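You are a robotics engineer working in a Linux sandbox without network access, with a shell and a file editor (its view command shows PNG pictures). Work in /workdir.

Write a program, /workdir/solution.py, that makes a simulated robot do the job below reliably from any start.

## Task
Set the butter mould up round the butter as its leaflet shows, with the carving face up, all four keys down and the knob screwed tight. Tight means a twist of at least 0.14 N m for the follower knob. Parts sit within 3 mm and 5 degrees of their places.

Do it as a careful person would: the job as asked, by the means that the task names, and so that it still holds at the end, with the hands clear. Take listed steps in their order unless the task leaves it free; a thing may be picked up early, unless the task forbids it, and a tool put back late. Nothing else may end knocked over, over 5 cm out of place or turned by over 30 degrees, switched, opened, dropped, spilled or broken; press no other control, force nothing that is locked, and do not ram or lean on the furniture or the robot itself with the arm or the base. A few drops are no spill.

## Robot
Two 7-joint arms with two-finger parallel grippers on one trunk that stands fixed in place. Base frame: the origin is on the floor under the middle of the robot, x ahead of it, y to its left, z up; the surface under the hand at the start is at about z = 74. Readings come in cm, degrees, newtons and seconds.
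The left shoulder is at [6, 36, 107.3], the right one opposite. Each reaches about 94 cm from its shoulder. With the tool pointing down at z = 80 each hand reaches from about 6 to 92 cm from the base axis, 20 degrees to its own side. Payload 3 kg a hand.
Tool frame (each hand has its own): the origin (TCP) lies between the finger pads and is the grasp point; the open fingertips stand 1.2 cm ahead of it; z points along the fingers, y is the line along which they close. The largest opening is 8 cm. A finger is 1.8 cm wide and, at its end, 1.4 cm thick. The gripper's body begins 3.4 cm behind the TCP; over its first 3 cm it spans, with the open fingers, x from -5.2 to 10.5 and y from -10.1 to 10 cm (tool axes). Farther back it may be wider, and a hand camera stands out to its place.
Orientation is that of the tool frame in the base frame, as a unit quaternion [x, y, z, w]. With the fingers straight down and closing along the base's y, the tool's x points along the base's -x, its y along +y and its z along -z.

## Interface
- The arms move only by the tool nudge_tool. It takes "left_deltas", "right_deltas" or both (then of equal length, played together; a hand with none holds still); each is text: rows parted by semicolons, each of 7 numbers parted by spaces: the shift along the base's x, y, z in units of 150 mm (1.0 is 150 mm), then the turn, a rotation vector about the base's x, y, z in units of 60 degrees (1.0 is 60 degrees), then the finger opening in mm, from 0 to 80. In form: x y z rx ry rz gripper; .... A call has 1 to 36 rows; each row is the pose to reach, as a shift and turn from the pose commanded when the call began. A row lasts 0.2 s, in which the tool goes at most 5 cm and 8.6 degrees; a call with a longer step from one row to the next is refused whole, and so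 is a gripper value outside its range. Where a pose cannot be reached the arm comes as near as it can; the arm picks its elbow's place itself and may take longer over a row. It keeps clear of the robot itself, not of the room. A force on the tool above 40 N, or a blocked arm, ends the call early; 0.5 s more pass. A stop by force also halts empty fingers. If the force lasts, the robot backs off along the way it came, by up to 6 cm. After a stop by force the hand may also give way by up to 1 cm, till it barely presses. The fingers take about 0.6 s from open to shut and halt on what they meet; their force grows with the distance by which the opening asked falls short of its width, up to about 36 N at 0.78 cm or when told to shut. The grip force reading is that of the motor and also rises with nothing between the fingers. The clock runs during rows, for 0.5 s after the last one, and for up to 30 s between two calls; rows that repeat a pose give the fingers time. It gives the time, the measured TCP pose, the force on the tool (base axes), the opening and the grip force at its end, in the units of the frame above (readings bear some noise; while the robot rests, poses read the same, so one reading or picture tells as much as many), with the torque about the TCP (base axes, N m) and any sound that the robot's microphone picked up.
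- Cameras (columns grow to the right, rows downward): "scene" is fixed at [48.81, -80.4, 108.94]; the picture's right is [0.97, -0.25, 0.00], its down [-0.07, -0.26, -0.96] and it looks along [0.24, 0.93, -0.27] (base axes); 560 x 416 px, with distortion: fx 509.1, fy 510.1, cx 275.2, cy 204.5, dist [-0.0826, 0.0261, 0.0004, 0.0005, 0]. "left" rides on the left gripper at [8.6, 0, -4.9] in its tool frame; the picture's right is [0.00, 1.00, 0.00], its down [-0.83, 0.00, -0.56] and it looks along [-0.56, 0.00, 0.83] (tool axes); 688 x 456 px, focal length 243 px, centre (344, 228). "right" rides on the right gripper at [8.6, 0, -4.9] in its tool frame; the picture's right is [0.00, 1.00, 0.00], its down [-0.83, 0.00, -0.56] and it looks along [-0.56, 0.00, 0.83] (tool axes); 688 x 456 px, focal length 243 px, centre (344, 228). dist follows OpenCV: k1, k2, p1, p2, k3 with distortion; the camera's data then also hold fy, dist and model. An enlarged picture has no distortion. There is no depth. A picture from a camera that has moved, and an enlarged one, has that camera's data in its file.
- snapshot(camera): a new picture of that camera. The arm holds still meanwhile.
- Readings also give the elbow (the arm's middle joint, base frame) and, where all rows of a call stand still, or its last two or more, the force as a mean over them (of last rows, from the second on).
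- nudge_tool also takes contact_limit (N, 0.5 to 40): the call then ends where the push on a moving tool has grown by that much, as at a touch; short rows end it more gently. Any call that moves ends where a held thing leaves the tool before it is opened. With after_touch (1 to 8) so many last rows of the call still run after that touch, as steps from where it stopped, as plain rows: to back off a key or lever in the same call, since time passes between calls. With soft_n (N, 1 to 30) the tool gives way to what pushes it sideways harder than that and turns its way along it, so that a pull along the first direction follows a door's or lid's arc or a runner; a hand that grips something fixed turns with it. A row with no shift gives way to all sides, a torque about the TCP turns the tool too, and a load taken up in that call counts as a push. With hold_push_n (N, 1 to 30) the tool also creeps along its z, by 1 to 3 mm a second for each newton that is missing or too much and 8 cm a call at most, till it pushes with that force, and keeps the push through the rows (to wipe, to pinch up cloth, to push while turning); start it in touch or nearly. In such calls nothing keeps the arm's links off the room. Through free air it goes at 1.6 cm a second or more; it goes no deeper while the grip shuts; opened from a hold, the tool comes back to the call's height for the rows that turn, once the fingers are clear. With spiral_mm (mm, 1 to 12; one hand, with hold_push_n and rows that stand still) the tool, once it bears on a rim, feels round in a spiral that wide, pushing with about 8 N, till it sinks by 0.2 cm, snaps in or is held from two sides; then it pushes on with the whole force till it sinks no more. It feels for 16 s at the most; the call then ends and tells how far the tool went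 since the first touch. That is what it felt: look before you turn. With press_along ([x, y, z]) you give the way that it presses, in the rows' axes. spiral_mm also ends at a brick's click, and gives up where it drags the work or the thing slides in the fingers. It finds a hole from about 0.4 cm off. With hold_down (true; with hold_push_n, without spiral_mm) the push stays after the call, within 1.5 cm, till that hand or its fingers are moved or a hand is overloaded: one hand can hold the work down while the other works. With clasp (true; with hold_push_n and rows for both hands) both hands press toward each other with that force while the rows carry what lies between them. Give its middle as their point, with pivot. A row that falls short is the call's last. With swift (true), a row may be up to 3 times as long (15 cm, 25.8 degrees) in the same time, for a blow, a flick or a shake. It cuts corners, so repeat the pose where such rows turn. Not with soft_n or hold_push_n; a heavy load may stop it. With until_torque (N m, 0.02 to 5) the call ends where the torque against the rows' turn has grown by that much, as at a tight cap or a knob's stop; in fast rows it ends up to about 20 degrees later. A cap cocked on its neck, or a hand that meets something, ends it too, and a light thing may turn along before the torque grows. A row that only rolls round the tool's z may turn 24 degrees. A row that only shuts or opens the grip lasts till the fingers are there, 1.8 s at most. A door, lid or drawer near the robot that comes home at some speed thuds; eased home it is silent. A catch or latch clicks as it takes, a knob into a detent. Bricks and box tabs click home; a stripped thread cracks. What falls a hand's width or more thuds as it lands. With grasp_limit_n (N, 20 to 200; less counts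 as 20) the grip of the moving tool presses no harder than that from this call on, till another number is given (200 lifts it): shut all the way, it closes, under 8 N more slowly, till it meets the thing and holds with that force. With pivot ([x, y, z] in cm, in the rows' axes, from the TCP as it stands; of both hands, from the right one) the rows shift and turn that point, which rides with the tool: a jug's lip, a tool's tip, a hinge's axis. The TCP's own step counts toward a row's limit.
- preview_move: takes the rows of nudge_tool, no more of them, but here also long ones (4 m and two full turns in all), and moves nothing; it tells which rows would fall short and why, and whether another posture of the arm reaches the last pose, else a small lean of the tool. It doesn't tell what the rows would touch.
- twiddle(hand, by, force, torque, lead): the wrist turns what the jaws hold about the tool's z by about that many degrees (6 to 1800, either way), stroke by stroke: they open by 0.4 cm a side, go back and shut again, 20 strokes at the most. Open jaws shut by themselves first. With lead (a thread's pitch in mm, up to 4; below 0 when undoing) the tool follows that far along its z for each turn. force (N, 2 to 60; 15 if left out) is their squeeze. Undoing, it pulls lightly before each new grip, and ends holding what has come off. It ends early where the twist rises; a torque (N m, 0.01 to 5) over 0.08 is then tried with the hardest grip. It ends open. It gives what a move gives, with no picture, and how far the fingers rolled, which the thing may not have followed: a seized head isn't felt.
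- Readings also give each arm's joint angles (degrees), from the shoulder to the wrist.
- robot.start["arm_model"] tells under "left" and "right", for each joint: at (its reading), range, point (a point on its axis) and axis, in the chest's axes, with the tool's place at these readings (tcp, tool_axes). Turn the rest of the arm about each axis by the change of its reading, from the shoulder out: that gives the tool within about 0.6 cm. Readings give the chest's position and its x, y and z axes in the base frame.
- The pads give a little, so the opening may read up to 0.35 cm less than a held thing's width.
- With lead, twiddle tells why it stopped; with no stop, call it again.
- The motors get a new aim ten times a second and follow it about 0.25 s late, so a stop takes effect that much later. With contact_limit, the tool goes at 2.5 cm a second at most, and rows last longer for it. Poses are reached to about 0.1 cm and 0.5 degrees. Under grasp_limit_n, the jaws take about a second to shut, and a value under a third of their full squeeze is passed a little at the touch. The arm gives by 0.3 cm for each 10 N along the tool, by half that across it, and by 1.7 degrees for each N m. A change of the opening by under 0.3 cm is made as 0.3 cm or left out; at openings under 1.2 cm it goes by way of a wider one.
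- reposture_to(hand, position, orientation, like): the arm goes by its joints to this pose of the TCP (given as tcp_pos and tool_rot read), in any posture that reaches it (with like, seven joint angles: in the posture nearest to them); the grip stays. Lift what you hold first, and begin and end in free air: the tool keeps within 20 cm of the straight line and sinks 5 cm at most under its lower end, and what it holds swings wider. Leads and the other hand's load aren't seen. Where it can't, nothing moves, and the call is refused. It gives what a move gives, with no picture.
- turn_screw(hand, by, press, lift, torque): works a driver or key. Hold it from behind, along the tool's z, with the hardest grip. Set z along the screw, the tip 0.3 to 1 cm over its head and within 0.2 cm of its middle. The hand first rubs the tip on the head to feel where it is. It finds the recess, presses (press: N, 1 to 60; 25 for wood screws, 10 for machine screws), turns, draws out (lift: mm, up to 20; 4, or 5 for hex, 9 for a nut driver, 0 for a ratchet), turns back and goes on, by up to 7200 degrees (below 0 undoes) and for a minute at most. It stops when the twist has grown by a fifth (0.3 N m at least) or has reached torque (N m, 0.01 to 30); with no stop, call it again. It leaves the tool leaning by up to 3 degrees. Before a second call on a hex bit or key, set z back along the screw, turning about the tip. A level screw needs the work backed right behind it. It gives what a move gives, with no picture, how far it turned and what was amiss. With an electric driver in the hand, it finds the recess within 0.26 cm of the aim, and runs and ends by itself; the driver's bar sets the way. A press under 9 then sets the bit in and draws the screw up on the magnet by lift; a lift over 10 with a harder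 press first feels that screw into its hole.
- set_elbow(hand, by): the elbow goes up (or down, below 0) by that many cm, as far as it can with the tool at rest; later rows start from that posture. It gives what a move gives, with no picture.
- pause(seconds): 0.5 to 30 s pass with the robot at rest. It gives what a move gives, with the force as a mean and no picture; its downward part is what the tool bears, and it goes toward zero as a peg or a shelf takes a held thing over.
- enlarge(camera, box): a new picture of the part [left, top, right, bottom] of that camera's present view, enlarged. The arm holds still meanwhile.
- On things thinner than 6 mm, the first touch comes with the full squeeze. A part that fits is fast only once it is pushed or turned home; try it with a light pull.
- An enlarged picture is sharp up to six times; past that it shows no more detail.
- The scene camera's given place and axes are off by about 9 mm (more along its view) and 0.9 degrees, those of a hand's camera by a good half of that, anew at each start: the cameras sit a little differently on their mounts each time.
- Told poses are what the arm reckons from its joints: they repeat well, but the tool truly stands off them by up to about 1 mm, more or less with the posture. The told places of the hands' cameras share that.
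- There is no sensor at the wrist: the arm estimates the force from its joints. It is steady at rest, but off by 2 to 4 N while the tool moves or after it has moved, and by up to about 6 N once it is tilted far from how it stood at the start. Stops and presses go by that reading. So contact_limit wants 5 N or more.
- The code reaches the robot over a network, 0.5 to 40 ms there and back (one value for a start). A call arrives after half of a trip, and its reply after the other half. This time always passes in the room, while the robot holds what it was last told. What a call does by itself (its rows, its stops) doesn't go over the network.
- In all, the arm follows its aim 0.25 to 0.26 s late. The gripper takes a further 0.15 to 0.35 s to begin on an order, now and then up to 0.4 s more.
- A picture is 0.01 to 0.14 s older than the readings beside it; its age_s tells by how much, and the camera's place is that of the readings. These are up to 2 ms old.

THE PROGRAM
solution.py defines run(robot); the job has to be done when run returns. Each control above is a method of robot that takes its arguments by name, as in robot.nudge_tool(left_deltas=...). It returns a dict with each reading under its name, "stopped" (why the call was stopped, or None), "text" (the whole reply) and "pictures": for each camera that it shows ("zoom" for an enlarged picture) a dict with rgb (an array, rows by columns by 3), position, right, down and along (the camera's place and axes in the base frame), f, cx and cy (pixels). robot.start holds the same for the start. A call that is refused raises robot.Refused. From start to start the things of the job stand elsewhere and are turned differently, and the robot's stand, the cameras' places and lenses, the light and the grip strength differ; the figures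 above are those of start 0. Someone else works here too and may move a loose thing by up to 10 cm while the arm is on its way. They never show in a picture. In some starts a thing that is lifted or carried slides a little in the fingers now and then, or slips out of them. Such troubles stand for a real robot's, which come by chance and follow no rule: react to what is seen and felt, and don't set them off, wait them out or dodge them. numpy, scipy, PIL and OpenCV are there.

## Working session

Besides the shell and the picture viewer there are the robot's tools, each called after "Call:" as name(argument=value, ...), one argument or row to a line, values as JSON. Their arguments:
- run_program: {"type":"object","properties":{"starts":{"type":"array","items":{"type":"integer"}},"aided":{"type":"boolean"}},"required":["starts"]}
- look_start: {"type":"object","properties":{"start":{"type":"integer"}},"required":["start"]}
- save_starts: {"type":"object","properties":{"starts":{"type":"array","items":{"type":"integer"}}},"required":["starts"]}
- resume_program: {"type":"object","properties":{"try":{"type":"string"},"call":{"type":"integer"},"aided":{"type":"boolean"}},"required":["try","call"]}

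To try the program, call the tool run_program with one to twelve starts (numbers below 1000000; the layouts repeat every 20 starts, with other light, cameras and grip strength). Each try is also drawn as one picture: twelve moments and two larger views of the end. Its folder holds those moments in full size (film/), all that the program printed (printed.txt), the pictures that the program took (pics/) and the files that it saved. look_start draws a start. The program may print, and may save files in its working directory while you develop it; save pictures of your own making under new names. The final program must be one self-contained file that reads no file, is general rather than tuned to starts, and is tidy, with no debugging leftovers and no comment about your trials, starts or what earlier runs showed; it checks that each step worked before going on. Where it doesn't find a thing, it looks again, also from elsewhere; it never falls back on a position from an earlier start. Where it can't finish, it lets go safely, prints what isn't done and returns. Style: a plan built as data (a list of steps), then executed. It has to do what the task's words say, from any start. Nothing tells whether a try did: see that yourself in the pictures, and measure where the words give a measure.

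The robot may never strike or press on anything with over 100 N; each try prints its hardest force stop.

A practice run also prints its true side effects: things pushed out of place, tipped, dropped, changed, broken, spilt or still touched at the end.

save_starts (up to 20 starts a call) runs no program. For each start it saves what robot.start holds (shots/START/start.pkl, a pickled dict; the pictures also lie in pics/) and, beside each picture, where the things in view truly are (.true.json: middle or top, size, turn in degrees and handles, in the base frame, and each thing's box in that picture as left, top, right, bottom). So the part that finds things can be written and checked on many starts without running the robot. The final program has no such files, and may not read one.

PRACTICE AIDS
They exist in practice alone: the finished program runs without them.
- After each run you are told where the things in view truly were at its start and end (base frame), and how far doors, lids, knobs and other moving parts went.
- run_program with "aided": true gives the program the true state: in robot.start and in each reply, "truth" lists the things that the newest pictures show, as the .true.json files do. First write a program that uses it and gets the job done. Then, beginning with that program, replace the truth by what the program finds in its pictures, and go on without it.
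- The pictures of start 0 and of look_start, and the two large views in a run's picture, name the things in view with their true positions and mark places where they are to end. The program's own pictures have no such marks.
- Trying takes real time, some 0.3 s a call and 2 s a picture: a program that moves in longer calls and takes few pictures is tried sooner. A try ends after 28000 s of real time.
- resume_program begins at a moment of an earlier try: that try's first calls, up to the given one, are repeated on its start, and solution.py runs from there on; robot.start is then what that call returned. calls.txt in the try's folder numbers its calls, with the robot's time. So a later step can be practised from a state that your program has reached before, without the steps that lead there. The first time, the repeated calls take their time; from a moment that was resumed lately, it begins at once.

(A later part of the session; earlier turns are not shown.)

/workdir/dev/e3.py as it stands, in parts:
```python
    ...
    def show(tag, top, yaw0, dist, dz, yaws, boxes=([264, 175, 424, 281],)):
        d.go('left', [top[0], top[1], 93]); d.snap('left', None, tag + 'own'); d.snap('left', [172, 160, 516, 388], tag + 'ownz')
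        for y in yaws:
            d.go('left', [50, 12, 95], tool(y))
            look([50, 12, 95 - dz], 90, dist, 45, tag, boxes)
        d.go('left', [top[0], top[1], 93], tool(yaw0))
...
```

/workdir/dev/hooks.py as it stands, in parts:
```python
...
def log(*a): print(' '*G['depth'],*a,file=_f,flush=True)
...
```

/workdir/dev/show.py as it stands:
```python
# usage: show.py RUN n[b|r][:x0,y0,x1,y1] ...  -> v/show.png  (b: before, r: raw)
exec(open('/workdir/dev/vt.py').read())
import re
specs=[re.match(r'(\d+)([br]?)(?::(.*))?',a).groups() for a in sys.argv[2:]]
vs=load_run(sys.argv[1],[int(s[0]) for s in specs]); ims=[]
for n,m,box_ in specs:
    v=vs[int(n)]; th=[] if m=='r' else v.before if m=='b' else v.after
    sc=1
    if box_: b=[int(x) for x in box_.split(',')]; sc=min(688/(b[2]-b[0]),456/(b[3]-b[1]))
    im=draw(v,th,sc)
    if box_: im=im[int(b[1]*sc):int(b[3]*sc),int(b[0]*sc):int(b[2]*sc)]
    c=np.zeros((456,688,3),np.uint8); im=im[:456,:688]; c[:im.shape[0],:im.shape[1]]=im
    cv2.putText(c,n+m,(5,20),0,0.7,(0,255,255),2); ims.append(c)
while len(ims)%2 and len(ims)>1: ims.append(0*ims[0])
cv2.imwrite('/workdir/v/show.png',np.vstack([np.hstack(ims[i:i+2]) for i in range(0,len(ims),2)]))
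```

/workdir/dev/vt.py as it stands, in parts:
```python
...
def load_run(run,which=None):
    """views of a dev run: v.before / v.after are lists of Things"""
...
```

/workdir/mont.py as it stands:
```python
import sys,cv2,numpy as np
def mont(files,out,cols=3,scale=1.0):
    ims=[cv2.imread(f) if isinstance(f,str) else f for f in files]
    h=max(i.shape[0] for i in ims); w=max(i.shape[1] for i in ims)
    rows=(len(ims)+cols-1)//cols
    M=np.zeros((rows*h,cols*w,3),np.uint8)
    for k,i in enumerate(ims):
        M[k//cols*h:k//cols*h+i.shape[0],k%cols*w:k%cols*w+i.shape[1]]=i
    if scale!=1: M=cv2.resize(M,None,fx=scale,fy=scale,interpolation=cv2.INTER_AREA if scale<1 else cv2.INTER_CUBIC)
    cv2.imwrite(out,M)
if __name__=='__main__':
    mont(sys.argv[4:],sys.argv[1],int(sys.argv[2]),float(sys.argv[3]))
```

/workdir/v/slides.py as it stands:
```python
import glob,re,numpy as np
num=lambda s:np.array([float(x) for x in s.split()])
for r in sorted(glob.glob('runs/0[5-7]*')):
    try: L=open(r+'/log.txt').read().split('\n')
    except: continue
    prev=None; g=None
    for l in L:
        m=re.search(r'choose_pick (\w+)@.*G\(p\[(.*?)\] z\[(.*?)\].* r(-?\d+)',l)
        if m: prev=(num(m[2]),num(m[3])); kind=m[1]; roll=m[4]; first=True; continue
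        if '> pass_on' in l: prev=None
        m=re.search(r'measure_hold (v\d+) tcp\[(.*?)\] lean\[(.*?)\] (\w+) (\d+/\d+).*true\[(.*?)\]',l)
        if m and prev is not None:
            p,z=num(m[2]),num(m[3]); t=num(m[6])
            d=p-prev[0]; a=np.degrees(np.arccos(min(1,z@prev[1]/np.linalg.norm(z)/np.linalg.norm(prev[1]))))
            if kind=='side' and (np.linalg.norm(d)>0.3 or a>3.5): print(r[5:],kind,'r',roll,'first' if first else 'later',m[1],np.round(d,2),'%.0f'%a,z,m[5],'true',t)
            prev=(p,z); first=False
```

```bash
cd /workdir; cat src/f_bench.py
```

```text
# ---------------------------------------------------------------- keeping track of things

WORK_AREA = np.array([66.0, 0.0, TABLE])


class Bench:
    """The two hands, and all that is known of the things on the table."""

    def __init__(self, robot):
        readings = dict(robot.start)
        self.hands = [Hand(robot, name, readings) for name in ("left", "right")]
        self.things = []

    def other(self, hand):
        return self.hands[hand is self.hands[0]]

    def all(self, kind):
        return [t for t in self.things if t.kind == kind]

    def besides(self, thing):
        return [t for t in self.things if t is not thing and t not in thing.riders]

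    def carrier(self, part):
        return next((t for t in self.things if part in t.riders), None)

    def loosen(self, part):
        if self.carrier(part):
            self.carrier(part).riders.remove(part)

    # ------------------------------------------------ getting about

    def travel(self, hand, T):
        """Goes to T by way of a level above everything on the table, with the other hand out of the way."""
        self.park(self.other(hand))
        self.cross(hand, T)

    def cross(self, hand, T):
        tops = [apply(t.T, t.shape.corners)[:, 2].max() for t in self.things if t.kind != "leaflet" and t is not hand.held]
        hang = max(P[2, 3] - lowest(hand.bodies(P)) for P in [hand.aim] + hand.way(hand.aim, T))
        level = max(tops + [TABLE + 10]) + 2.0 + hang
        start, end = [shifted(P, max(0.0, level - P[2, 3]) * Z) for P in (hand.aim, T)]
        hand.go(start, end, pace=3.0 if hand.held else 4.0)
        if end[2, 3] > T[2, 3] and hand.feel(T):
            raise Trouble(f"the {hand.name} hand met something on its way down")

    def park(self, hand):
        if not hand.is_parked:
            self.cross(hand, hand.parking)

    def view(self, hand, *things):
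        points = np.vstack([t.centre + corners(*[t.shape.radius * 0.7 + 1.5] * 3) for t in things]) if things else None
        return hand.view(self.other(hand), points)

    def look_at(self, point, distance, turn=0, slant=22, hand=None):
        """Brings a camera to where it sees the point, turned that far from the line from its shoulder."""
        hand = hand or min(self.hands, key=lambda h: (h.held is not None, size(point - h.shoulder)))
        out = (point - hand.shoulder) * [1, 1, 0]
        heading = np.degrees(np.arctan2(out[1], out[0])) - turn * hand.side
        changes = itertools.product(range(-16, 60, 2), (0, 6, 12, 18), (0, 30, -30, 60))
        tools = (viewpoint(point - short * unit(out), distance, heading - more * hand.side, slant - steeper)
                 for short, steeper, more in sorted(changes, key=lambda change: np.abs(change) @ [1, 0.5, 0.2]))
        tool = next((T for T in tools if hand.reaches(T, 2.0)), None)
        if tool is None:
            raise Trouble("no camera can be brought there")
        hand.open_if_empty()
        self.travel(hand, tool)
        return hand

    # ------------------------------------------------ finding

    def overviews(self, turn=0):
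        views = []
        for hand in self.hands:
            hand.open_if_empty()
            self.cross(hand, viewpoint(WORK_AREA + 27 * hand.side * Y, 46, -turn * hand.side, 10 if turn == 0 else 22))
        for hand in self.hands:
            views.append(self.view(hand))
        return views

    def best_in(self, views, model, others, middle=None, reach=(32, 36), any_way_up=False):
        """The thing like the model that agrees best with all the views, and how sure it is."""
        found = []
        for view in views[:4]:
            around = middle if middle is not None else np.r_[WORK_AREA[0] + 28 * (model.kind == "leaflet"), 0.6 * view.eye[1]]
            results = search(view, model, around, reach, others, any_way_up)[:4 if any_way_up else 2]
            if model.kind == "rack" and not model.riders:
                results = [(settle([view], rack, others), rack) for _, bare in results for rack in filled_racks(bare)]
            found += results
        found.sort(key=lambda result: -result[0])
        if len(views) > 1 and views[0].mount.known:
            found = [(settle(views, thing, others), thing) for _, thing in found[:8 if any_way_up else 5]]
        return max(found, key=lambda result: result[0], default=(0.0, None))

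    def find(self, kinds, views=()):
        """Adds a thing of each kind to what is known, looking from other sides while one is missing; returns the last views."""
        for turn in (0, 40, -40, 0):
            views = views or self.overviews(turn)
            for kind in kinds:
                if not self.all(kind):
                    sureness, thing = self.best_in(views, Thing(kind, np.eye(4)), self.things)
                    if sureness > (0.55 if kind in FITTINGS else SURE):
                        self.things += [thing] + thing.riders
                    elif kind == "rack":
                        break
            missing = [kind for kind in kinds if not self.all(kind) and kind not in ("board", "leaflet")]
            if not missing:
                return views
            views = ()
        raise Trouble("not found: " + ", ".join(missing))

    def survey(self):
        """Works out how the hands' cameras truly sit, and finds everything."""
        self.things = []
        overviews = self.find(["rack", "sole", "board"])
        views = [self.calibrate(hand, overview) for hand, overview in zip(self.hands, overviews)]
        views = [view for pair in zip(*views) for view in pair]
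        self.things = [t for t in self.things if t.kind != "board" or settle(views, t, self.things) > 0.6]
        self.find(["board", "plate", "butter", "follower", "knob", "leaflet"], views)

    def calibrate(self, hand, overview):
        sole, views = self.all("sole")[0], [overview]
        for _ in range(3):
            for turn, slant in ((0, 25), (80, 30), (170, 12)):
                views.append(self.view(self.look_at(sole.centre, 27, turn, slant, hand)))
            priors = {t: on_table(t, 1.0) for t in self.things if t.kind in FITTINGS[:3]}
            fit(views, priors, self.things, (1.2, 0.8) + COARSE, calibrate=True)
            if all(share_found(*fit([v], {t: Prior(t.T, 1e-3, 1e-3) for t in priors}, self.things, (0.1,)).values()) > 0.55
                   for v in views[-3:]):
                hand.mount.known = True
                return views
            hand.mount.error, hand.mount.known, views = np.zeros(6), False, []
            for thing in priors:
                self.relocate(thing)
        raise Trouble(f"the {hand.name} camera's pictures do not agree")

    def confirm(self, view, thing, earlier=()):
        """Refits a thing near where it was, along with earlier views of it; returns whether it is still there."""
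        carrier = self.carrier(thing) or thing
        before = {t: t.T for t in [carrier] + carrier.riders}
        prior = on_table(carrier, 0.5) if carrier.kind in FITTINGS else loosely_at(carrier, 0.5, 4.0)
        support = fit([view], {carrier: prior}, self.things, (0.5, 0.3) + FINE[1:])
        there = share_found(*support.values()) > 0.55 and (thing is carrier or support[thing][0] > 0.45 * support[thing][1])
        if not there or earlier:
            there = there and (not earlier or is_near(before[carrier], carrier.T, 0.5, 5.0))
            for t, T in before.items():
                t.T = T
        if there and earlier:
            fit([view] + list(earlier), {carrier: prior}, self.things)
        return there

    def look_closely(self, thing, turns):
        """Fits a thing to close views from two sides; returns how sure that is, the pose and the views."""
        views = [self.view(self.look_at(thing.centre, 16 + thing.shape.radius, turn, 28), thing) for turn in turns]
        return refine(views, thing, self.things), thing.T, views

    def examine(self, thing, turns=(0, 90)):
        """Makes sure that a thing is where it was, or else looks for it; returns close views of it."""
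        before = thing.T
        sureness, _, views = self.look_closely(thing, turns)
        if sureness > (SURE if thing.kind in FITTINGS else PLAINLY_THERE):
            return views
        thing.move_to(before)
        return self.relocate(thing)

    def likely_spots(self, thing):
        """Yields places where a lost thing may be, with a side to look from: where it was, and what overviews suggest."""
        for turn, overview_turn in ((0, 0), (60, 40)):
            yield thing.centre, turn
            found = self.best_in(self.overviews(overview_turn), thing, self.besides(thing))[1]
            if found:
                yield found.centre, turn

    def relocate(self, thing):
        """Looks for a thing that is not where it was; returns close views of it."""
        carrier = self.carrier(thing)
        if carrier:
            self.relocate(carrier)
            if self.confirm(self.view(self.look_at(thing.centre, 24), thing), thing):
                return []
            self.loosen(thing)
        others, last, results = self.besides(thing), thing.T, [(0.0, thing.T, [])]
        for spot, turn in self.likely_spots(thing):
            views = [self.view(self.look_at(np.r_[spot[:2], TABLE], 22 + thing.shape.radius, turn + more, 12)) for more in (0, 90)]
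            sureness, found = self.best_in(views, thing, others, spot, (16, 16))
            if sureness < 0.78 and thing.kind not in FITTINGS:
                askew = self.best_in(views, thing, others, spot, (16, 16), any_way_up=True)
                sureness, found = askew if askew[0] > sureness + 0.02 else (sureness, found)
            if sureness > 0.5:
                thing.move_to(turned_like(found.T, last))
                results.append(self.look_closely(thing, (turn, turn + 90)))
                thing.move_to(last)
            if results[-1][0] > PLAINLY_THERE:
                break
        sureness, T, views = max(results, key=lambda result: result[0])
        if sureness < SURE:
            raise Trouble(f"the {thing.kind} cannot be found")
        thing.move_to(T)
        return views


def filled_racks(bare):
    """The rack with its parts in their slots, both ways round."""
    for S in HALF_TURN:
        rack = Thing("rack", bare.T @ S)
        for kind, slots in RACK_SLOTS.items():
            for slot in slots:
                rack.carry(Thing(kind, rack.T @ slot), slot)
        yield rack
```

```bash
cd /workdir; sed -i "s/if '> pass_on' in l: prev=None/if '> pass_on' in l or '> slide_home' in l: prev=None/" v/slides.py; python3 v/slides.py | head -30; echo; sed "s/kind=='side' and/kind!='side' and r>'runs\/063' and (np.linalg.norm(d)>0.45 or a>5) and/" v/slides.py > v/slides2.py; python3 v/slides2.py | head -40
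```

```text
068_start165 side r 0 first v45 [0.02 0.02 1.01] 0 [-0. -0. -1.] 8/20 true [0.02 0.01 0.08]
068_start165 side r 0 later v47 [ 0.03 -0.01  0.35] 0 [-0. -0. -1.] 62/64 true [-0.07  0.08 -0.02]
074_start209 side r -12 first v66 [-0.01 -0.04  1.19] 0 [ 0.  0. -1.] 59/63 true [-0.07  0.13 -0.04]
074_start212 side r -12 first v61 [-0.78 -0.03  0.01] 8 [ 0.14  0.   -0.99] 71/85 true [-0.01  0.9   0.13]

063_start104 butter r 0 later v43 [0.7  0.   0.07] 1 [-0.01 -0.   -1.  ] 54/57 true [-0.05  0.8  -0.03]
064_start106 end r 0 first v12 [ 0.01 -0.18  0.66] 2 [-0.    0.04 -1.  ] 28/91 true [ 0.09 -0.07 -0.24]
065_start117 key r -4 first v71 [-0.02 -0.04  0.98] 1 [ 0.01 -0.   -1.  ] 12/61 true [-0.07 -0.03 -0.02]
067_start150 butter r 0 first v38 [ 0.76 -0.04  0.01] 14 [ 0.41  0.01 -0.91] 13/25 true [ 1.82 -0.08 -1.  ]
067_start153 butter r 0 later v64 [ 0.71 -0.2  -0.22] 1 [-0.14  0.08 -0.99] 24/82 true [ 0.18 -0.1  -1.01]
067_start153 butter r 0 later v76 [-0.02  0.15  0.83] 3 [-0.21  0.06 -0.97] 23/74 true [ 0.08 -0.09 -0.22]
067_start157 key r 0 later v160 [-0.01 -0.2  -0.09] 24 [ 0.    0.44 -0.9 ] 24/69 true [-0.35  0.11 -0.13]
068_start171 butter r 4 first v45 [ 0.65  0.02 -0.22] 17 [-0.13 -0.01 -0.99] 6/20 true [ 0.6   0.29 -1.68]
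068_start171 butter r 4 first v70 [ 0.76  0.04 -0.29] 19 [-0.16 -0.02 -0.99] 7/18 true [ 0.7   0.54 -1.83]
069_start170 key r 0 later v95 [ 0.07 -0.05  0.45] 12 [-0.03  0.2  -0.98] 26/57 true [-0.6   0.24  0.43]
069_start176 butter r 0 first v40 [0.73 0.03 0.11] 1 [ 0.02 -0.   -1.  ] 5/23 true [-0.02 -0.19  0.04]
070_start182 key r 0 later v88 [0.02 0.54 0.17] 12 [ 0.   -0.19 -0.98] 31/60 true [ 0.18 -0.    0.16]
070_start183 key r 0 later v112 [0.02 0.69 0.19] 13 [ 0.   -0.22 -0.98] 23/60 true [0.11 0.12 0.2 ]
070_start194 key r 0 later v104 [-0.01  0.36  0.21] 6 [-0.   -0.02 -1.  ] 57/66 true [ 0.02  0.13 -0.06]
071_start181 key r 0 later v95 [ 0.01 -0.43  0.06] 11 [-0.01  0.2  -0.98] 18/64 true [0.04 0.01 0.1 ]
071_start181 key r 0 later v108 [0.02 0.56 0.09] 12 [ 0.01 -0.21 -0.98] 32/63 true [-0.02  0.03  0.2 ]
071_start181 key r 0 later v110 [-0.05 -0.29  0.3 ] 14 [ 0.01  0.06 -1.  ] 25/62 true [-0.48  0.1   0.25]
071_start181 key r 0 later v113 [ 0.05  0.21 -0.3 ] 12 [ 0.   -0.15 -0.99] 23/68 true [-0.02  0.    0.16]
071_start185 key r 0 later v138 [ 0.03 -0.04  0.45] 13 [-0.01  0.23 -0.97] 29/71 true [-0.57  0.4   0.34]
071_start186 key r 0 later v98 [0.01 0.53 0.21] 11 [-0.01 -0.16 -0.99] 26/75 true [ 0.2  -0.03 -0.  ]
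071_start188 key r -4 later v87 [-0.02  0.49  0.  ] 13 [ 0.03 -0.22 -0.98] 28/63 true [-0.07  0.02  0.03]
071_start188 key r -4 later v89 [ 0.04 -0.62 -0.2 ] 10 [ 0.01 -0.02 -1.  ] 31/63 true [-0.03  0.04 -0.14]
073_start200 key r 0 later v117 [ 0.   -0.33 -0.01] 7 [-0.   -0.19 -0.98] 61/65 true [0.1  0.08 0.08]
```

```bash
cd /workdir; cp -r src src_ctx13_start; cat dev/vt.py | cut -c1-260; ls -t v/*.py | head -20
```

```text
import sys,pickle,time,glob
sys.path.insert(0,'/workdir')
for f in sorted(glob.glob('/workdir/src/[a-g]_*.py')): exec(compile(open(f).read(),f,'exec'))
from mont import mont
np.set_printoptions(precision=3,suppress=True,linewidth=170)
KIND={'mould sole':'sole','mould end':'end','mould side':'side','mould key':'key','carved print plate':'plate','butter block':'butter','mould follower':'follower','follower knob':'knob','mould rack':'rack','mould parts board':'board','mould leaflet':'leaflet'}
TR=pickle.load(open('/workdir/truths.pkl','rb'))
def true_things(lst):
    out=[]
    for t in lst:
        if t['name'] in KIND:
            c=t['centre']; out.append(Thing(KIND[t['name']],flat(c[0],c[1],c[2]-t['size'][2]/2,t['yaw'])))
            out[-1].tilt=t['tilt']
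    return out
def draw(v,things,scale=1,others=(),gain=1.0):
    im=cv2.resize(np.clip(255*(v.rgb[...,::-1]/255.)**(1/gain),0,255).astype(np.uint8),None,fx=scale,fy=scale,interpolation=cv2.INTER_CUBIC)
    for t in things:
        i=v.edge_points(t,list(things)+list(others))
        for p in v.project(apply(t.T,t.shape.points[i])):
            q=(p+0.5)*scale-0.5
            cv2.circle(im,(int(q[0]*16),int(q[1]*16)),14,(0,255,0),-1,cv2.LINE_AA,4)
    return im
def load_views(path,mounts):
    out=[]
    for l in pickle.load(open(path,'rb')):
        h=l['cam']
        if h=='scene': continue
        v=View(l['pic'],mounts[h],fingers(pose(*l['poses'][h]),l['gaps'][h])); v.tag=l['tag']; v.hand=h; v.log=l; out.append(v)
    return out

def start_views(s):
    d=pickle.load(open(f'/workdir/shots/{s}/start.pkl','rb'))
    return [View(d['pictures'][h],Mount(),fingers(pose(d[h+'_tcp_pos'],Rotation.from_quat(d[h+'_tool_rot']).as_matrix()),8)) for h in('left','right')]

def load_log(path,mounts=None):
    mounts=mounts or {'left':Mount(),'right':Mount()}
    out=[]
    for l in pickle.load(open(path,'rb')):
        T=l['told']; pic=dict(right=T[:3,0],down=T[:3,1],along=T[:3,2],position=T[:3,3],f=l['f'],cx=l['middle'][0]+0.5,cy=l['middle'][1]+0.5,rgb=l['rgb'])
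        v=View(pic,mounts[l['hand']],fingers(l['tool'],l['gap'])+[(PALM,backed(l['tool'],0.3))]+gripper(l['otool'],l['ogap'])); v.tag=l['tag']; v.hand=l['hand']; v.log=l; out.append(v)
    return out

def load_run(run,which=None):
    """views of a dev run: v.before / v.after are lists of Things"""
    path=glob.glob('/workdir/runs/%s*/log.pkl'%run)[0]; out={}
    with open(path,'rb') as f:
        while True:
            try: l=pickle.load(f)
            except EOFError: break
            if which is not None and l['tag'] not in which: continue
            T=l['told']; m=Mount(); m.error=l['mount']; m.known=bool(np.any(m.error))
            pic=dict(right=T[:3,0],down=T[:3,1],along=T[:3,2],position=T[:3,3],f=l['f'],cx=l['middle'][0]+0.5,cy=l['middle'][1]+0.5,rgb=cv2.imdecode(l['rgb'],1))
            v=View(pic,m,fingers(l['tool'],l['gap'])+[(PALM,backed(l['tool'],0.3))]+gripper(l['otool'],l['ogap'])); v.log=l; v.n=l['tag']
            v.before=[Thing(k,T) for k,T in l['before']]; v.after=[Thing(k,T) for k,T in l['after']]; out[l['tag']]=v
    return out

class Fake:
    def __init__(s,n=0): s.start=pickle.load(open(f'/workdir/shots/{n}/start.pkl','rb'))
def job_from(things,n=0):
    j=Job(Fake(n)); j.things=things; return j
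v/slides2.py
v/slides.py
v/t6.py
v/t1.py
v/e.py
v/keys_ev.py
v/t5.py
v/t4.py
v/keys_ds.py
v/hi.py
v/t3.py
v/rim.py
v/t2.py
v/hold3.py
v/sur.py
v/cov.py
v/cov2.py
v/moves.py
v/t.py
v/p.py
```

```bash
cd /workdir; cat src/e_grasp.py
```

```text
# ---------------------------------------------------------------- choosing grasps

ROUND = circle(1, 0, 12)[:6]

# Where a part can be pinched: the TCP's deepest place, the closing axis, the width and a cost.
# It is fitted with one of the first sort; those of the second only serve to pick it up when it lies otherwise.
PINCHES = {
    "end": ([((0, 0, 6.5), X, 1.8, 0)],
            [((0, 0, 2.4), Y, 6.0, 0), ((0, 0, 3.7), Z, 7.4, 2), ((0, 0, 1.8), X, 1.8, 1)]),
    "side": ([((x, 0, 5.55), Y, 1.4, abs(x)) for x in (0, -2, 2)],
             [((x, 0, 3.2), Z, 6.4, abs(x) / 4) for x in (0, -4.5, 4.5)] + [((x, 0, 1.0), Y, 1.4, 1) for x in (-3, 3)]),
    "key": ([((0, 0, 4.45), X, 2.2, 0), ((0, 0, 4.45), Y, 0.8, 2)],
            [((0, 0, 1.6), X, 0.8, 0), ((0, 0, 1.6), Y, 0.8, 0), ((0, 0, 2.8), Z, 5.6, 3)]),
    "plate": ([((x, 0, 1.68), Y, 5.8, abs(x) / 2) for x in np.arange(-4.0, 4.1)],
              [((x, 0, 0.55), Y, 5.8, abs(x) / 4) for x in (0, -3, 3, -5.7, 5.7)] + [((x, 0, 0.6), Z, 1.2, 0) for x in (-3, 3)]),
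    "butter": ([((x, 0, 2.3), Y, 5.4, 2 * abs(x)) for x in (0, -1, 1)],
               [((0, 0, 2.1), Z, 4.2, 0)] + [((x, 0, z), Y, 5.4, 2 * abs(x)) for x in (0, -1, 1, -2, 2) for z in (1.6, 2.6)]),
    "follower": ([((x, 0, 2.5), Y, 2.2, abs(x)) for x in (0, -2, 2)],
                 [((x, 0, 0.6), Y, 5.8, 0) for x in (0, -3, 3)] + [((x, 0, 1.2), Z, 2.4, 1) for x in (-2.5, 2.5)]),
    "knob": ([((0, 0, 3.3), across, 3.6, 0) for across in ROUND],
             [((0, 0, z), across, width, cost) for z, width, cost in ((0.6, 2.4, 0), (3.1, 3.6, 2)) for across in ROUND]
             + [((0, 0, 2.2), Z, 4.4, 3)]),
}
HALF_TURN = [flat(0, 0, 0, yaw) for yaw in (0, 180)]
SYMMETRIES = {kind: HALF_TURN for kind in PINCHES}
SYMMETRIES["knob"] = [flat(0, 0, 0, yaw) for yaw in range(0, 360, 30)]
APPROACH = 4.5


class Grasp:
    """The tool's pose in a part's frame.

    Where the arm cannot come in square, the pads are slanted by a roll till the part comes free and turns square to them.
    """

    def __init__(self, T, width, cost, roll=0.0):
        self.T, self.width, self.cost, self.roll = T, width, cost, roll
        self.aside, self.span, self.opening = 0.0, width, None

    def tool(self, part_pose):
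        return part_pose @ self.T @ pose(R=rot(X, self.roll)) @ pose(self.aside * Y)

    def keep_above(self, level, part):
        """Goes less deep where a fingertip would come below the level."""
        tool = self.tool(part.T)
        self.T = backed(self.T, max(0.0, level - lowest(fingers(tool, self.width + 0.8))) / -tool[2, 2])

    def centre_on(self, part):
        """Centres the pads on what lies between them; returns whether both get enough of a bearing."""
        if part.kind == "knob" and size(self.T[:2, 3]) > 0.8:
            return False
        depths, across = np.meshgrid(np.arange(1.2, -1.0, -0.15), np.arange(-4.0, 4.01, 0.05), indexing="ij")
        inside = part.shape.distance(apply(self.tool(np.eye(4)), np.stack([0 * across, across, depths], -1))) < 0
        sides = [np.where(inside, s * across, -9).max(1) for s in (1, -1)]
        if self.roll:
            self.aside, self.span = (sides[0].max() - sides[1].max()) / 2, sides[0].max() + sides[1].max()
        bearing = min(0.15 * np.sum(side > max(side.max() - 0.6, self.width / 2 - 0.9)) for side in sides)
        return bearing > (1.1 if part.kind == "butter" else 0.4 if part.kind == "key" else 0.5)


def grasps(kind, for_fitting):
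    pitches = range(-180, 180, 15) if not for_fitting else (0,) if kind == "knob" else range(-30, 31, 10)
    backs = (0, 0.12) if kind == "plate" and for_fitting else (0, 0.5, 0.95)
    for point, across, width, cost in PINCHES[kind][0 if for_fitting else 1]:
        along = Y if across is Z else -Z
        for closing, pitch, back in itertools.product((across, -across), pitches, backs):
            R = np.c_[np.cross(closing, along), closing, along] @ rot(Y, pitch)
            yield Grasp(backed(pose(point, R), back), width, cost + 2 * back + for_fitting * abs(pitch) / 8)


def top_edge_grasps():
    for pitch, closing in itertools.product((0, -10, 10, -20, 20), (Y, -Y)):
        yield Grasp(pose((0, 0, 6.7 + abs(pitch) / 120), np.c_[np.cross(closing, -Z), closing, -Z] @ rot(Y, pitch)), 1.4, 0)


def has_room(tool, gap, obstacles, room):
    """Whether the gripper keeps that far off the obstacles and the table; its body needs more than its fingers."""
    hand = gripper(tool, gap)
    needs = ((hand[:2], room), (hand[2:], room + 0.3))
    return (all(lowest(some) - TABLE > need for some, need in needs)
            and all(clearance(some, obstacles, need) >= need for some, need in needs))


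def opening_for(grasp, part_pose, part, obstacles, room=0.15):
    """The widest of a few openings with which the hand can come in, or None."""
    tool = grasp.tool(part_pose)
    if clearance(gripper(grasp.T, grasp.width + 0.3), [(part.shape, np.eye(4))], 1.0) < 0.1:
        return None
    for spare in (2.6, 1.6, 0.8):
        opening = min(8.0, grasp.span + spare)
        if all(has_room(backed(tool, by), opening, obstacles + [(part.shape, part_pose)], room) for by in (0, 1.5, APPROACH)):
            return opening
    return None


class Target:
    """A part's place on its base, and the stations (shifts from that place) through which it goes home."""

    def __init__(self, base, place, stations):
        self.base, self.place, self.stations = base, place, stations

    def pose(self, shift=(0, 0, 0)):
        return self.base.T @ shifted(self.place, shift)

    @property
    def midway(self):
        """The station half along the last stretch."""
        return (self.stations[-2] + self.stations[-1]) / 2

    def way_out(self, part):
        """The shift that draws a part back along the last stretch of its way home; none if it is not on that stretch."""
        here = apply(inv(self.base.T), part.p) - self.place[:3, 3]
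        outward = unit(self.stations[-2] - self.stations[-1])
        left = (self.stations[-2] - here) @ outward
        on_it = left > 0 and size(np.cross(here, outward)) < 0.6 and here @ outward > -0.6
        return self.base.T[:3, :3] @ outward * left * on_it

    def turned_for(self, hand, part, grasp, obstacles, room=0.1):
        """This target with the part turned so that the hand can fit it with that grasp, or None."""
        options, last = [], self.midway if part.kind == "side" else 0 * Z
        for symmetry in SYMMETRIES[part.kind]:
            target = Target(self.base, self.place @ symmetry, self.stations)
            tools = [target.pose(shift) @ grasp.T for shift in [last, 12 * Z] + self.stations[:-1]]
            if all(hand.reaches(tool) for tool in tools):
                camera_outside = size((apply(tools[0], LENS[:3, 3]) - self.base.p)[:2])
                options.append((abs(hand.posture(tools[0])[3] + 45) / 100 - camera_outside / 4, tools, target))
        for _, tools, target in sorted(options, key=lambda option: option[0]):
            if all(has_room(tool, grasp.width + 0.6, obstacles, room) for tool in tools):
                return target
        return None


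def picks(hands, part, obstacles, choices, wanted):
    """Yields each hand and grasp that can take the part where it lies and is wanted, the best first."""
    options, unwanted, floor = [], set(), max(TABLE, lowest(bodies([part])))
    for grasp, roll in itertools.product(choices, range(-28, 29, 4)):
        lean = np.degrees(np.arccos(np.clip(-(part.T[2, :3] @ grasp.T[:3, :3] @ (0, -np.sin(np.radians(roll)), np.cos(np.radians(roll)))), -1, 1)))
        if lean < 62:
            cost = grasp.cost + abs(roll) / 3 + lean / 20
            options += [(cost + size(part.p - hand.shoulder) / 5, hand, grasp, roll) for hand in hands]
    for _, hand, square, roll in sorted(options, key=lambda option: option[0]):
        grasp = Grasp(square.T, square.width, square.cost, roll)
        if (hand, square) not in unwanted and hand.reaches(grasp.tool(part.T), -0.7):
            grasp.keep_above(floor + 0.2, part)
            if grasp.centre_on(part) and all(hand.reaches(shifted(grasp.tool(part.T), up * Z)) for up in (0, 10)):
                grasp.opening = opening_for(grasp, part.T, part, obstacles)
            if grasp.opening and wanted(hand, grasp):
                yield hand, grasp
            elif grasp.opening:
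                unwanted.add((hand, square))


def hooks(hands, part, others):
    """Yields a hand, an opening and the tool's stations for sliding the part toward that hand.

    Both fingertips go behind the part; where they do not reach so far, the open fingers stand astride it.
    """
    hand, obstacles = min(hands, key=lambda hand: size(part.p - hand.shoulder)), bodies(others)
    inward = square_to(hand.shoulder - part.p, Z)
    ways = [square_to(s * axis, Z) for axis in part.T[:3, :3].T for s in (1, -1) if abs(axis[2]) < 0.6]
    points = apply(part.T, part.shape.corners) - part.centre
    for astride, way in itertools.product((0, 1, -1), sorted((way for way in ways if way @ inward > 0.5), key=lambda way: -way @ inward)):
        yaw, ahead = np.degrees(np.arctan2(-way[1], -way[0])) + 90 * astride, points @ way
        front_foot = part.centre[2] + points[ahead > 0, 2].min()
        back_top = points[ahead < ahead.min() + 0.5, 2].max()
        opening = 8.0 if astride else np.clip(0.45 * np.ptp(points @ np.cross(way, Z)) - 1.5, 0, 6)
        steps = [t for t in others if t.kind in FITTINGS and apply(t.T, t.shape.corners)[:, 2].max() < front_foot + 0.2]
        rise = max(0.0, min(front_foot, TABLE + 1.3) - lowest(bodies([part]))) * Z
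        walls = bodies([t for t in others if t not in steps])
        room = min(0.3, clearance(bodies([part]), walls) - 0.05)
        for length in (9.0, 7.0, 5.0, 3.5):
            if any(clearance([(part.shape, shifted(part.T, d * way))], walls) < room for d in np.arange(1.0, length + 1)):
                continue
            for lean, depth in itertools.product(range(0, 33, 4), (1.0, 0.6, 0.2, -0.2, -0.5)):
                at_edge = tool_at(part.centre + ahead.min() * way + (back_top - depth) * Z, yaw, lean * np.cross(Z, way))
                behind = (shifted(at_edge @ pose(astride * 4.7 * Y), -d * way) for d in np.arange(0.6, 3.0, 0.15))
                tool = next((T for T in behind if clearance(fingers(T, opening), bodies([part])) > 0.4), at_edge)
                tools = [tool_at(tool[:3, 3] + d * way + rise * (d > 1), yaw, max(0.0, lean - 2.5 * d) * np.cross(Z, way))
                         for d in (0.0, 0.6, 3.0, length)]
                if (all(hand.reaches(T) and has_room(T, opening, obstacles, 0.15) for T in tools + [backed(tool, APPROACH)])
                        and has_room(shifted(tool, 0.5 * way), opening, bodies([part]), -0.2)):
                    yield hand, opening, tools


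def presses(hands, part, obstacles):
    """Yields each hand and pose in which it can set its shut fingertips on top of the part, the most upright first."""
    long_axis = part.T[:3, np.argmax(part.shape.half)] * [1, 1, 0] * part.shape.half.max()
    columns = [part.centre + share * long_axis + np.arange(12, -12, -0.05)[:, None] * Z for share in (0, 0.4, -0.4, 0.8, -0.8)]
    tops = [inside[0] for inside in (c[part.shape.distance(apply(inv(part.T), c)) < 0] for c in columns) if len(inside)]
    leans = [0 * X] + [lean * axis for lean in (15, 30, 42) for axis in circle(1, 0, 8)]
    for lean, top, yaw in itertools.product(leans, tops, range(0, 360, 30)):
        tool = backed(tool_at(top, yaw, lean), 1.2 + size(lean) / 60)
        for hand in sorted(hands, key=lambda hand: size(top - hand.shoulder)):
            if all(hand.reaches(T) and has_room(T, 0, obstacles, 0.1) for T in (tool, backed(tool, APPROACH))):
                yield hand, tool


def drags(hands, part, others):
    """Yields a hand, where it presses on the part, and a slide; first those after which the part can be picked."""
    obstacles, choices, in_vain = bodies(others), list(grasps(part.kind, True)) + list(grasps(part.kind, False)), []
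    face = max((s * axis for axis in part.T[:3, :3].T for s in (1, -1)), key=Z.dot)
    ways = [d + max(0.0, -(face @ d) / face[2]) * Z for d in sorted(circle(1, 0, 16), key=X.dot)]
    ways += [s * axis * [1, 1, 0] for axis in part.T[:3, :3].T for s in (1, -1) if abs(axis[2]) < 0.3]
    room = clearance(bodies([part]), obstacles, 0.0) - 0.05
    pressed = list(itertools.islice(presses(hands, part, obstacles), 150))
    for length, way in itertools.product((4, 7, 10), ways):
        path = [d * way + 0.2 * Z for d in range(1, length + 1)]
        if all(clearance([(part.shape, shifted(part.T, shift))], obstacles, 0.0) > room for shift in path):
            for hand, tool in pressed:
                if all(hand.reaches(shifted(tool, shift)) and has_room(shifted(tool, shift), 0, obstacles, 0.1) for shift in path[::-3]):
                    if any(picks(hands, part.copy_at(shifted(part.T, (length - 1.5) * way)), obstacles, choices, lambda *_: True)):
                        yield hand, tool, length * way * [1, 1, 0]
                    in_vain.append((hand, tool, length * way * [1, 1, 0]))
                    break
    yield from sorted(in_vain, key=lambda drag: drag[2] @ X - size(drag[2]))


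def spot_for(hand, part, hold, obstacles):
    """A pose on the bare table in front of the robot at which the hand can lay the part down, or None."""
    rests = [R @ S[:3, :3] for R, _ in KINDS[part.kind].rests for S in SYMMETRIES[part.kind]]
    rests = sorted(rests, key=lambda R: (R @ hold[:3, :3].T)[2, 2])[:3] + [DOWN @ hold[:3, :3]]
    spots = [(x, y, TABLE) for x in range(44, 70, 4) for y in range(-40, 41, 4)]
    spots.sort(key=lambda spot: size(np.subtract(spot[:2], (50, 16 * hand.side))))
    for rest, room, spot in itertools.product(rests, (4.0, 1.5), spots):
        for yaw in range(0, 360, 45):
            T = resting(part.shape, rot(Z, yaw) @ rest, np.array(spot))
            tool = T @ inv(hold)
            if not has_room(tool, hand.width + 1, [], -0.25):
                break
            if (hand.reaches(tool, 3) and hand.reaches(shifted(tool, 12 * Z), 3) and clearance([(part.shape, T)], obstacles, 5) > room
                    and clearance(gripper(tool, 8), obstacles) > 1):
                return T
    return None


def meeting_pose(giver, given, taker, taken):
    """A pose in mid-air at which both hands can hold the part, each coming from its own side; or None."""
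    apart = unit((taken.T - given.T)[:3, 2]) * giver.side
    mean = (taken.T + given.T)[:3, 2]
    down = square_to(mean + 0.01 * given.T[:3, 0], apart)
    for lean in (20, 0, 40, 60, 90, 120, 150, 180, 210, 240, 270, 300, 330):
        for yaw in (0, -20, 20):
            R = rot(Z, yaw) @ rot(Y, -lean) @ DOWN @ np.array([np.cross(apart, down), apart, down])
            T = pose(np.array([58, 0, TABLE + 27]) - R @ taken.T[:3, 3], R)
            tools = ((giver, T @ given.T), (taker, T @ taken.T), (taker, backed(T @ taken.T, 10)))
            if all(hand.reaches(tool) and tool[2, 2] < 0.1 for hand, tool in tools):
                return T
    return None


def hands_apart(one, other):
    """Whether two grippers keep clear of each other; their bodies need more room than their fingers."""
    return clearance(one[2:], other[2:], 1.0) > 0.8 and clearance(one, other, 0.4) > 0.3


def handover(giver, given, taker, part, target, obstacles):
    """The taker's grasp and the meeting pose for passing the part on so that it can be fitted, or None."""
    for taken in sorted(grasps(part.kind, True), key=lambda grasp: grasp.cost):
        taken.opening = min(8.0, taken.width + 1.8)
        moments = ((given.width, taken.opening, 0), (given.width, taken.opening, 3), (given.width, taken.width, 0),
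                   (given.width + 1.0, taken.width, 0))
        if (taken.T[:3, 2] @ given.T[:3, 2] < 0.3 and taken.centre_on(part)
                and all(hands_apart(gripper(given.T, a), gripper(backed(taken.T, back), b)) for a, b, back in moments)):
            meeting = meeting_pose(giver, given, taker, taken)
            if meeting is not None and target.turned_for(taker, part, taken, obstacles):
                return taken, meeting
    return None
```

```bash
cd /workdir; export OMP_NUM_THREADS=1 OPENBLAS_NUM_THREADS=1; cat > v/t.py <<'E'
exec(open('/workdir/dev/vt.py').read())
for r in ('074_start188','074_start202','068_start174'):
    vs=load_run(r,[36,41,42])
    for n,v in vs.items():
        print(r,n,[{k:x[k] for k in x if k not in('box','name')} for x in (v.log['truth'] or []) if 'butter b' in x['name']])
E
python3 v/t.py | cut -c1-300; python3 dev/show.py 074_start188 37r 42r; cp v/show.png v/a.png;  python3 dev/show.py 074_start202 37r 42r; python3 -c "
import cv2,numpy as np
cv2.imwrite('v/show.png',np.vstack([cv2.imread('v/a.png'),cv2.imread('v/show.png')]))"
```

```text
074_start188 36 [{'centre': [78.8, -28.6, 77.4], 'size': [13.0, 5.4, 4.2], 'yaw': 94.0, 'tilt': 0, 'foot_top_z': [75.3, 79.5]}]
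074_start188 41 [{'centre': [63.1, -2.7, 79.9], 'size': [13.0, 5.4, 4.2], 'yaw': 92.0, 'tilt': 0, 'foot_top_z': [77.8, 82.1]}]
074_start188 42 [{'centre': [63.1, -2.7, 79.8], 'size': [13.0, 5.4, 4.2], 'yaw': 92.0, 'tilt': 0, 'foot_top_z': [77.7, 81.9]}]
074_start202 36 [{'centre': [87.9, -25.2, 76.8], 'size': [13.0, 5.4, 4.2], 'yaw': 91.0, 'tilt': 16, 'foot_top_z': [74.0, 79.5]}]
074_start202 41 [{'centre': [79.6, -25.5, 77.4], 'size': [13.0, 5.4, 4.2], 'yaw': 92.0, 'tilt': 0, 'foot_top_z': [75.3, 79.5]}]
074_start202 42 [{'centre': [79.6, -25.5, 77.4], 'size': [13.0, 5.4, 4.2], 'yaw': 92.0, 'tilt': 0, 'foot_top_z': [75.3, 79.5]}]
068_start174 36 [{'centre': [90.4, -32.4, 77.4], 'size': [13.0, 5.4, 4.2], 'yaw': -41.0, 'tilt': 0, 'foot_top_z': [75.3, 79.5]}]
068_start174 41 [{'centre': [65.1, 0.3, 79.8], 'size': [13.0, 5.4, 4.2], 'yaw': 92.0, 'tilt': 0, 'foot_top_z': [77.7, 81.9]}]
068_start174 42 [{'centre': [65.1, 0.3, 79.8], 'size': [13.0, 5.4, 4.2], 'yaw': 92.0, 'tilt': 0, 'foot_top_z': [77.7, 81.9]}]
```

View /workdir/v/show.png

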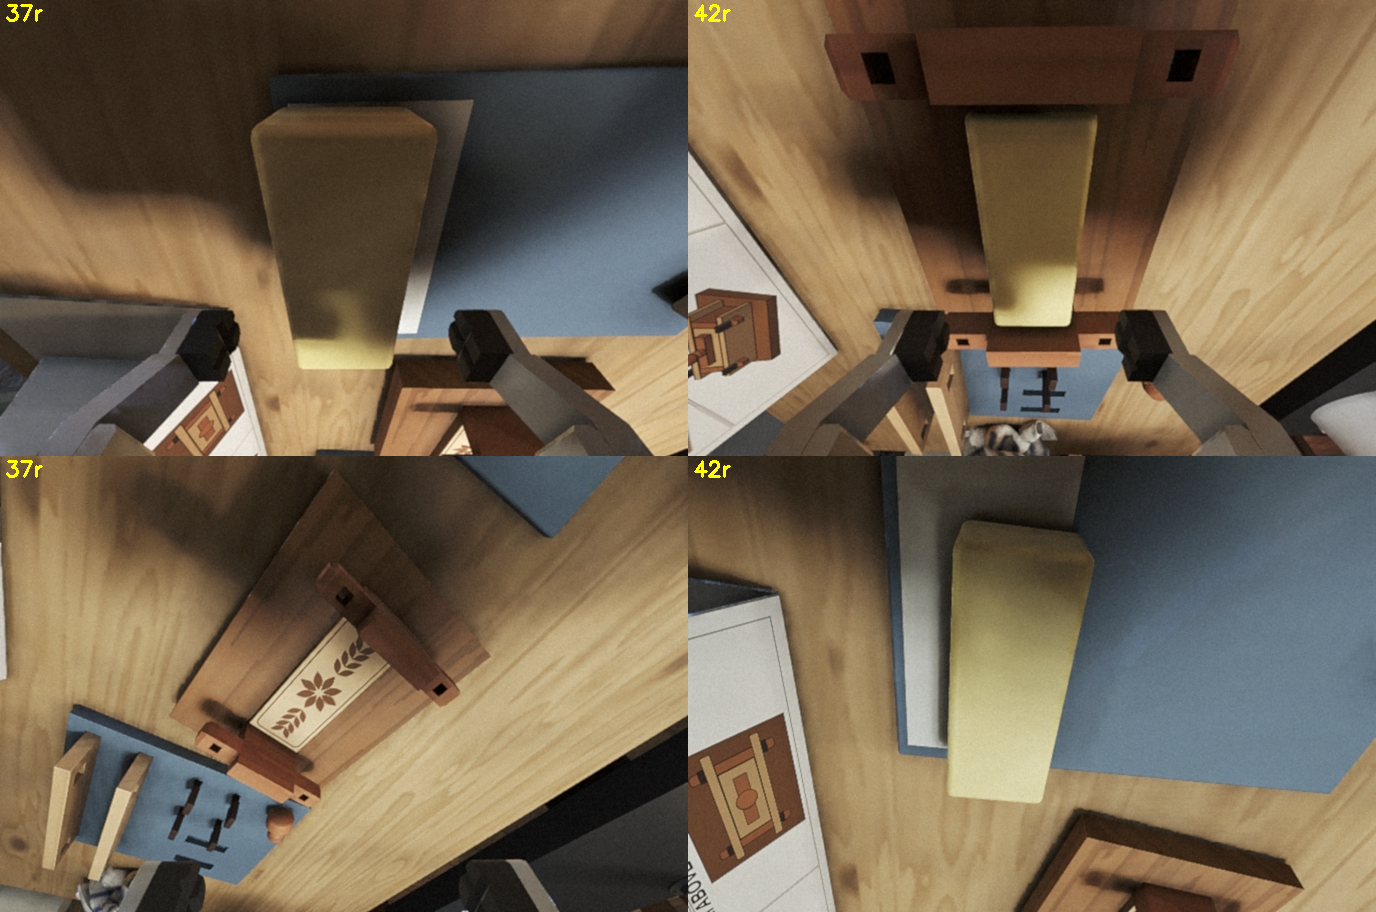

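```bash
cd /workdir; ls -t dev v | head -120 | tr '\n' ' '; echo; ls runs | sed 's/_start.*//' | uniq -c | awk '{printf "%s:%s ",$2,$1}'; grep -l "grasp_limit" dev/*.py v/*.py | tr '\n' ' '
```

```text
v: show.png a.png t.py slides2.py slides.py t6.py t1.py e.py kev_E.pkl kev_G.pkl kev_D.pkl kev_F.pkl o1.txt o2.txt keys_ev.py t5.py t4.py kev_tightA.pkl kev_tightC.pkl kev_now.pkl kev_tightB.pkl keys.pkl keys_ds.py hi.py t3.py h1.pkl h2.pkl rim.py t2.py hold3.py sur.py f158.png f137.png cov.py cov2.py moves.py cov1.txt cov2.txt p.py s2.png s1.png h2.txt h1.txt bh.py hold2.py butterviews.pkl coll.py e1.py res.py drops2.pkl ds2.txt t4a.txt t4.txt prof drops1.pkl ds1.txt b.png a.txt o.png a10.png a0.png  dev: hooks.py vt.py resume.py cover.py dropsim.py drop.py rep.sh bv.py bw.py bz.py by.py bx.py final.py sum.sh feas.py surv.py ed.py x3.py q.py dims.py lg.sh show.py t2.py x2.py x1.py x0.py mk.sh lay.py t1.py m4.py m3.py m2.py base.py e3.py m1.py e2.py e1.py 
002:1 003:1 004:1 005:1 006:1 007:10 008:1 009:1 010:1 011:1 012:1 013:1 014:1 015:1 016:1 017:1 018:3 019:4 020:1 021:1 022:1 023:1 024:1 025:1 026:1 027:1 028:1 029:1 030:1 031:1 032:1 033:1 034:1 035:1 036:1 037:1 038:1 039:1 040:1 041:1 042:1 043:1 044:4 045:1 046:1 047:1 048:1 049:1 050:1 051:1 052:1 053:4 054:4 055:1 056:1 057:1 058:1 059:1 060:1 061:1 062:1 063:6 064:4 065:9 066:1 067:5 068:6 069:8 070:8 071:8 072:5 073:6 074:10 dev/bv.py dev/bw.py dev/bx.py dev/by.py dev/bz.py dev/x2.py 
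```

```bash
cd /workdir; cat dev/bv.py | cut -c1-220; echo ------; for r in runs/0{45,46,47,48,49,50,51,52,55,56,57,58,59,60,61,62}_*; do echo "$r $(head -1 $r/calls.txt | cut -c1-40) calls $(wc -l < $r/calls.txt) log $(wc -l < $r/log.txt 2>/dev/null)"; done
```

```text
import time, numpy as np
def run(robot):
    f=open('log.txt','w')
    def g(o,dz=0,**k): return robot.nudge_tool(right_deltas="0 0 %f 0 0 0 %.2f"%(dz/15,o*10),**k)
    def end(r):
        p=robot.pause(seconds=0.5); q=robot.pause(seconds=0.5); return [(x['right_finger_gap'],x['right_grip_force']) for x in (r,p,q)]
    def two(s,lim=20):
        g(a+1.2,grasp_limit_n=lim); g(a+s,0.2); time.sleep(0.8); return end(g(a,-0.2))
    def still(s,lim=20):
        g(a+1.2,grasp_limit_n=lim); g(a+s); time.sleep(0.8); return end(g(a))
    P={'.31':lambda:two(.31),'.45':lambda:two(.45),'.55':lambda:two(.55),'.7':lambda:two(.7),'.85':lambda:two(.85),'1.0':lambda:two(1.0),'.31/200':lambda:two(.31,200),'.6/200':lambda:two(.6,200),'s.55':lambda:still(.55)}
    res={k:[] for k in P}
    for a in (5.2,5.1,5.0): two(.31),two(.31)
    a=A
    for i in range(N):
        for k in P: res[k].append(P[k]())
    for k,v in res.items():
        v=np.array(v); T=v[:,:,1].max(1)>7
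        print(k,''.join('T' if t else '%d'%x for t,x in zip(T,v[:,2,1])),'last %.2f/%.1f'%tuple(v[~T,2].mean(0)),'peak %.2f/%.1f'%(v[:,:,0].min(),v[:,:,1].max()),file=f)
    g(8)
------
runs/045_start69 1 1.8 s nudge_tool calls 169 log 5
runs/046_start62 1 2.3 s nudge_tool calls 254 log 5
runs/047_start62 1 2.3 s nudge_tool calls 534 log 47
runs/048_start69 1 1.8 s nudge_tool calls 484 log 4
runs/049_start69 1 1.8 s nudge_tool calls 325 log 10
runs/050_start69 1 1.8 s nudge_tool calls 161 log 11
runs/051_start69 1 1.8 s nudge_tool calls 843 log 1
runs/052_start54 1 1.6 s nudge_tool calls 228 log 5
runs/055_start89 1 1.4 s nudge_tool calls 326 log 0
runs/056_start89 1 1.4 s nudge_tool calls 774 log 7
runs/057_start42 1 3.4 s nudge_tool calls 386 log 5
runs/058_start42 1 3.4 s nudge_tool calls 237 log 12
runs/059_start42 1 3.4 s nudge_tool calls 192 log 10
runs/060_start42 1 3.4 s nudge_tool calls 131 log 5
runs/061_start42 1 3.4 s nudge_tool calls 139 log 9
runs/062_start42 1 3.4 s nudge_tool calls 778 log 9
```

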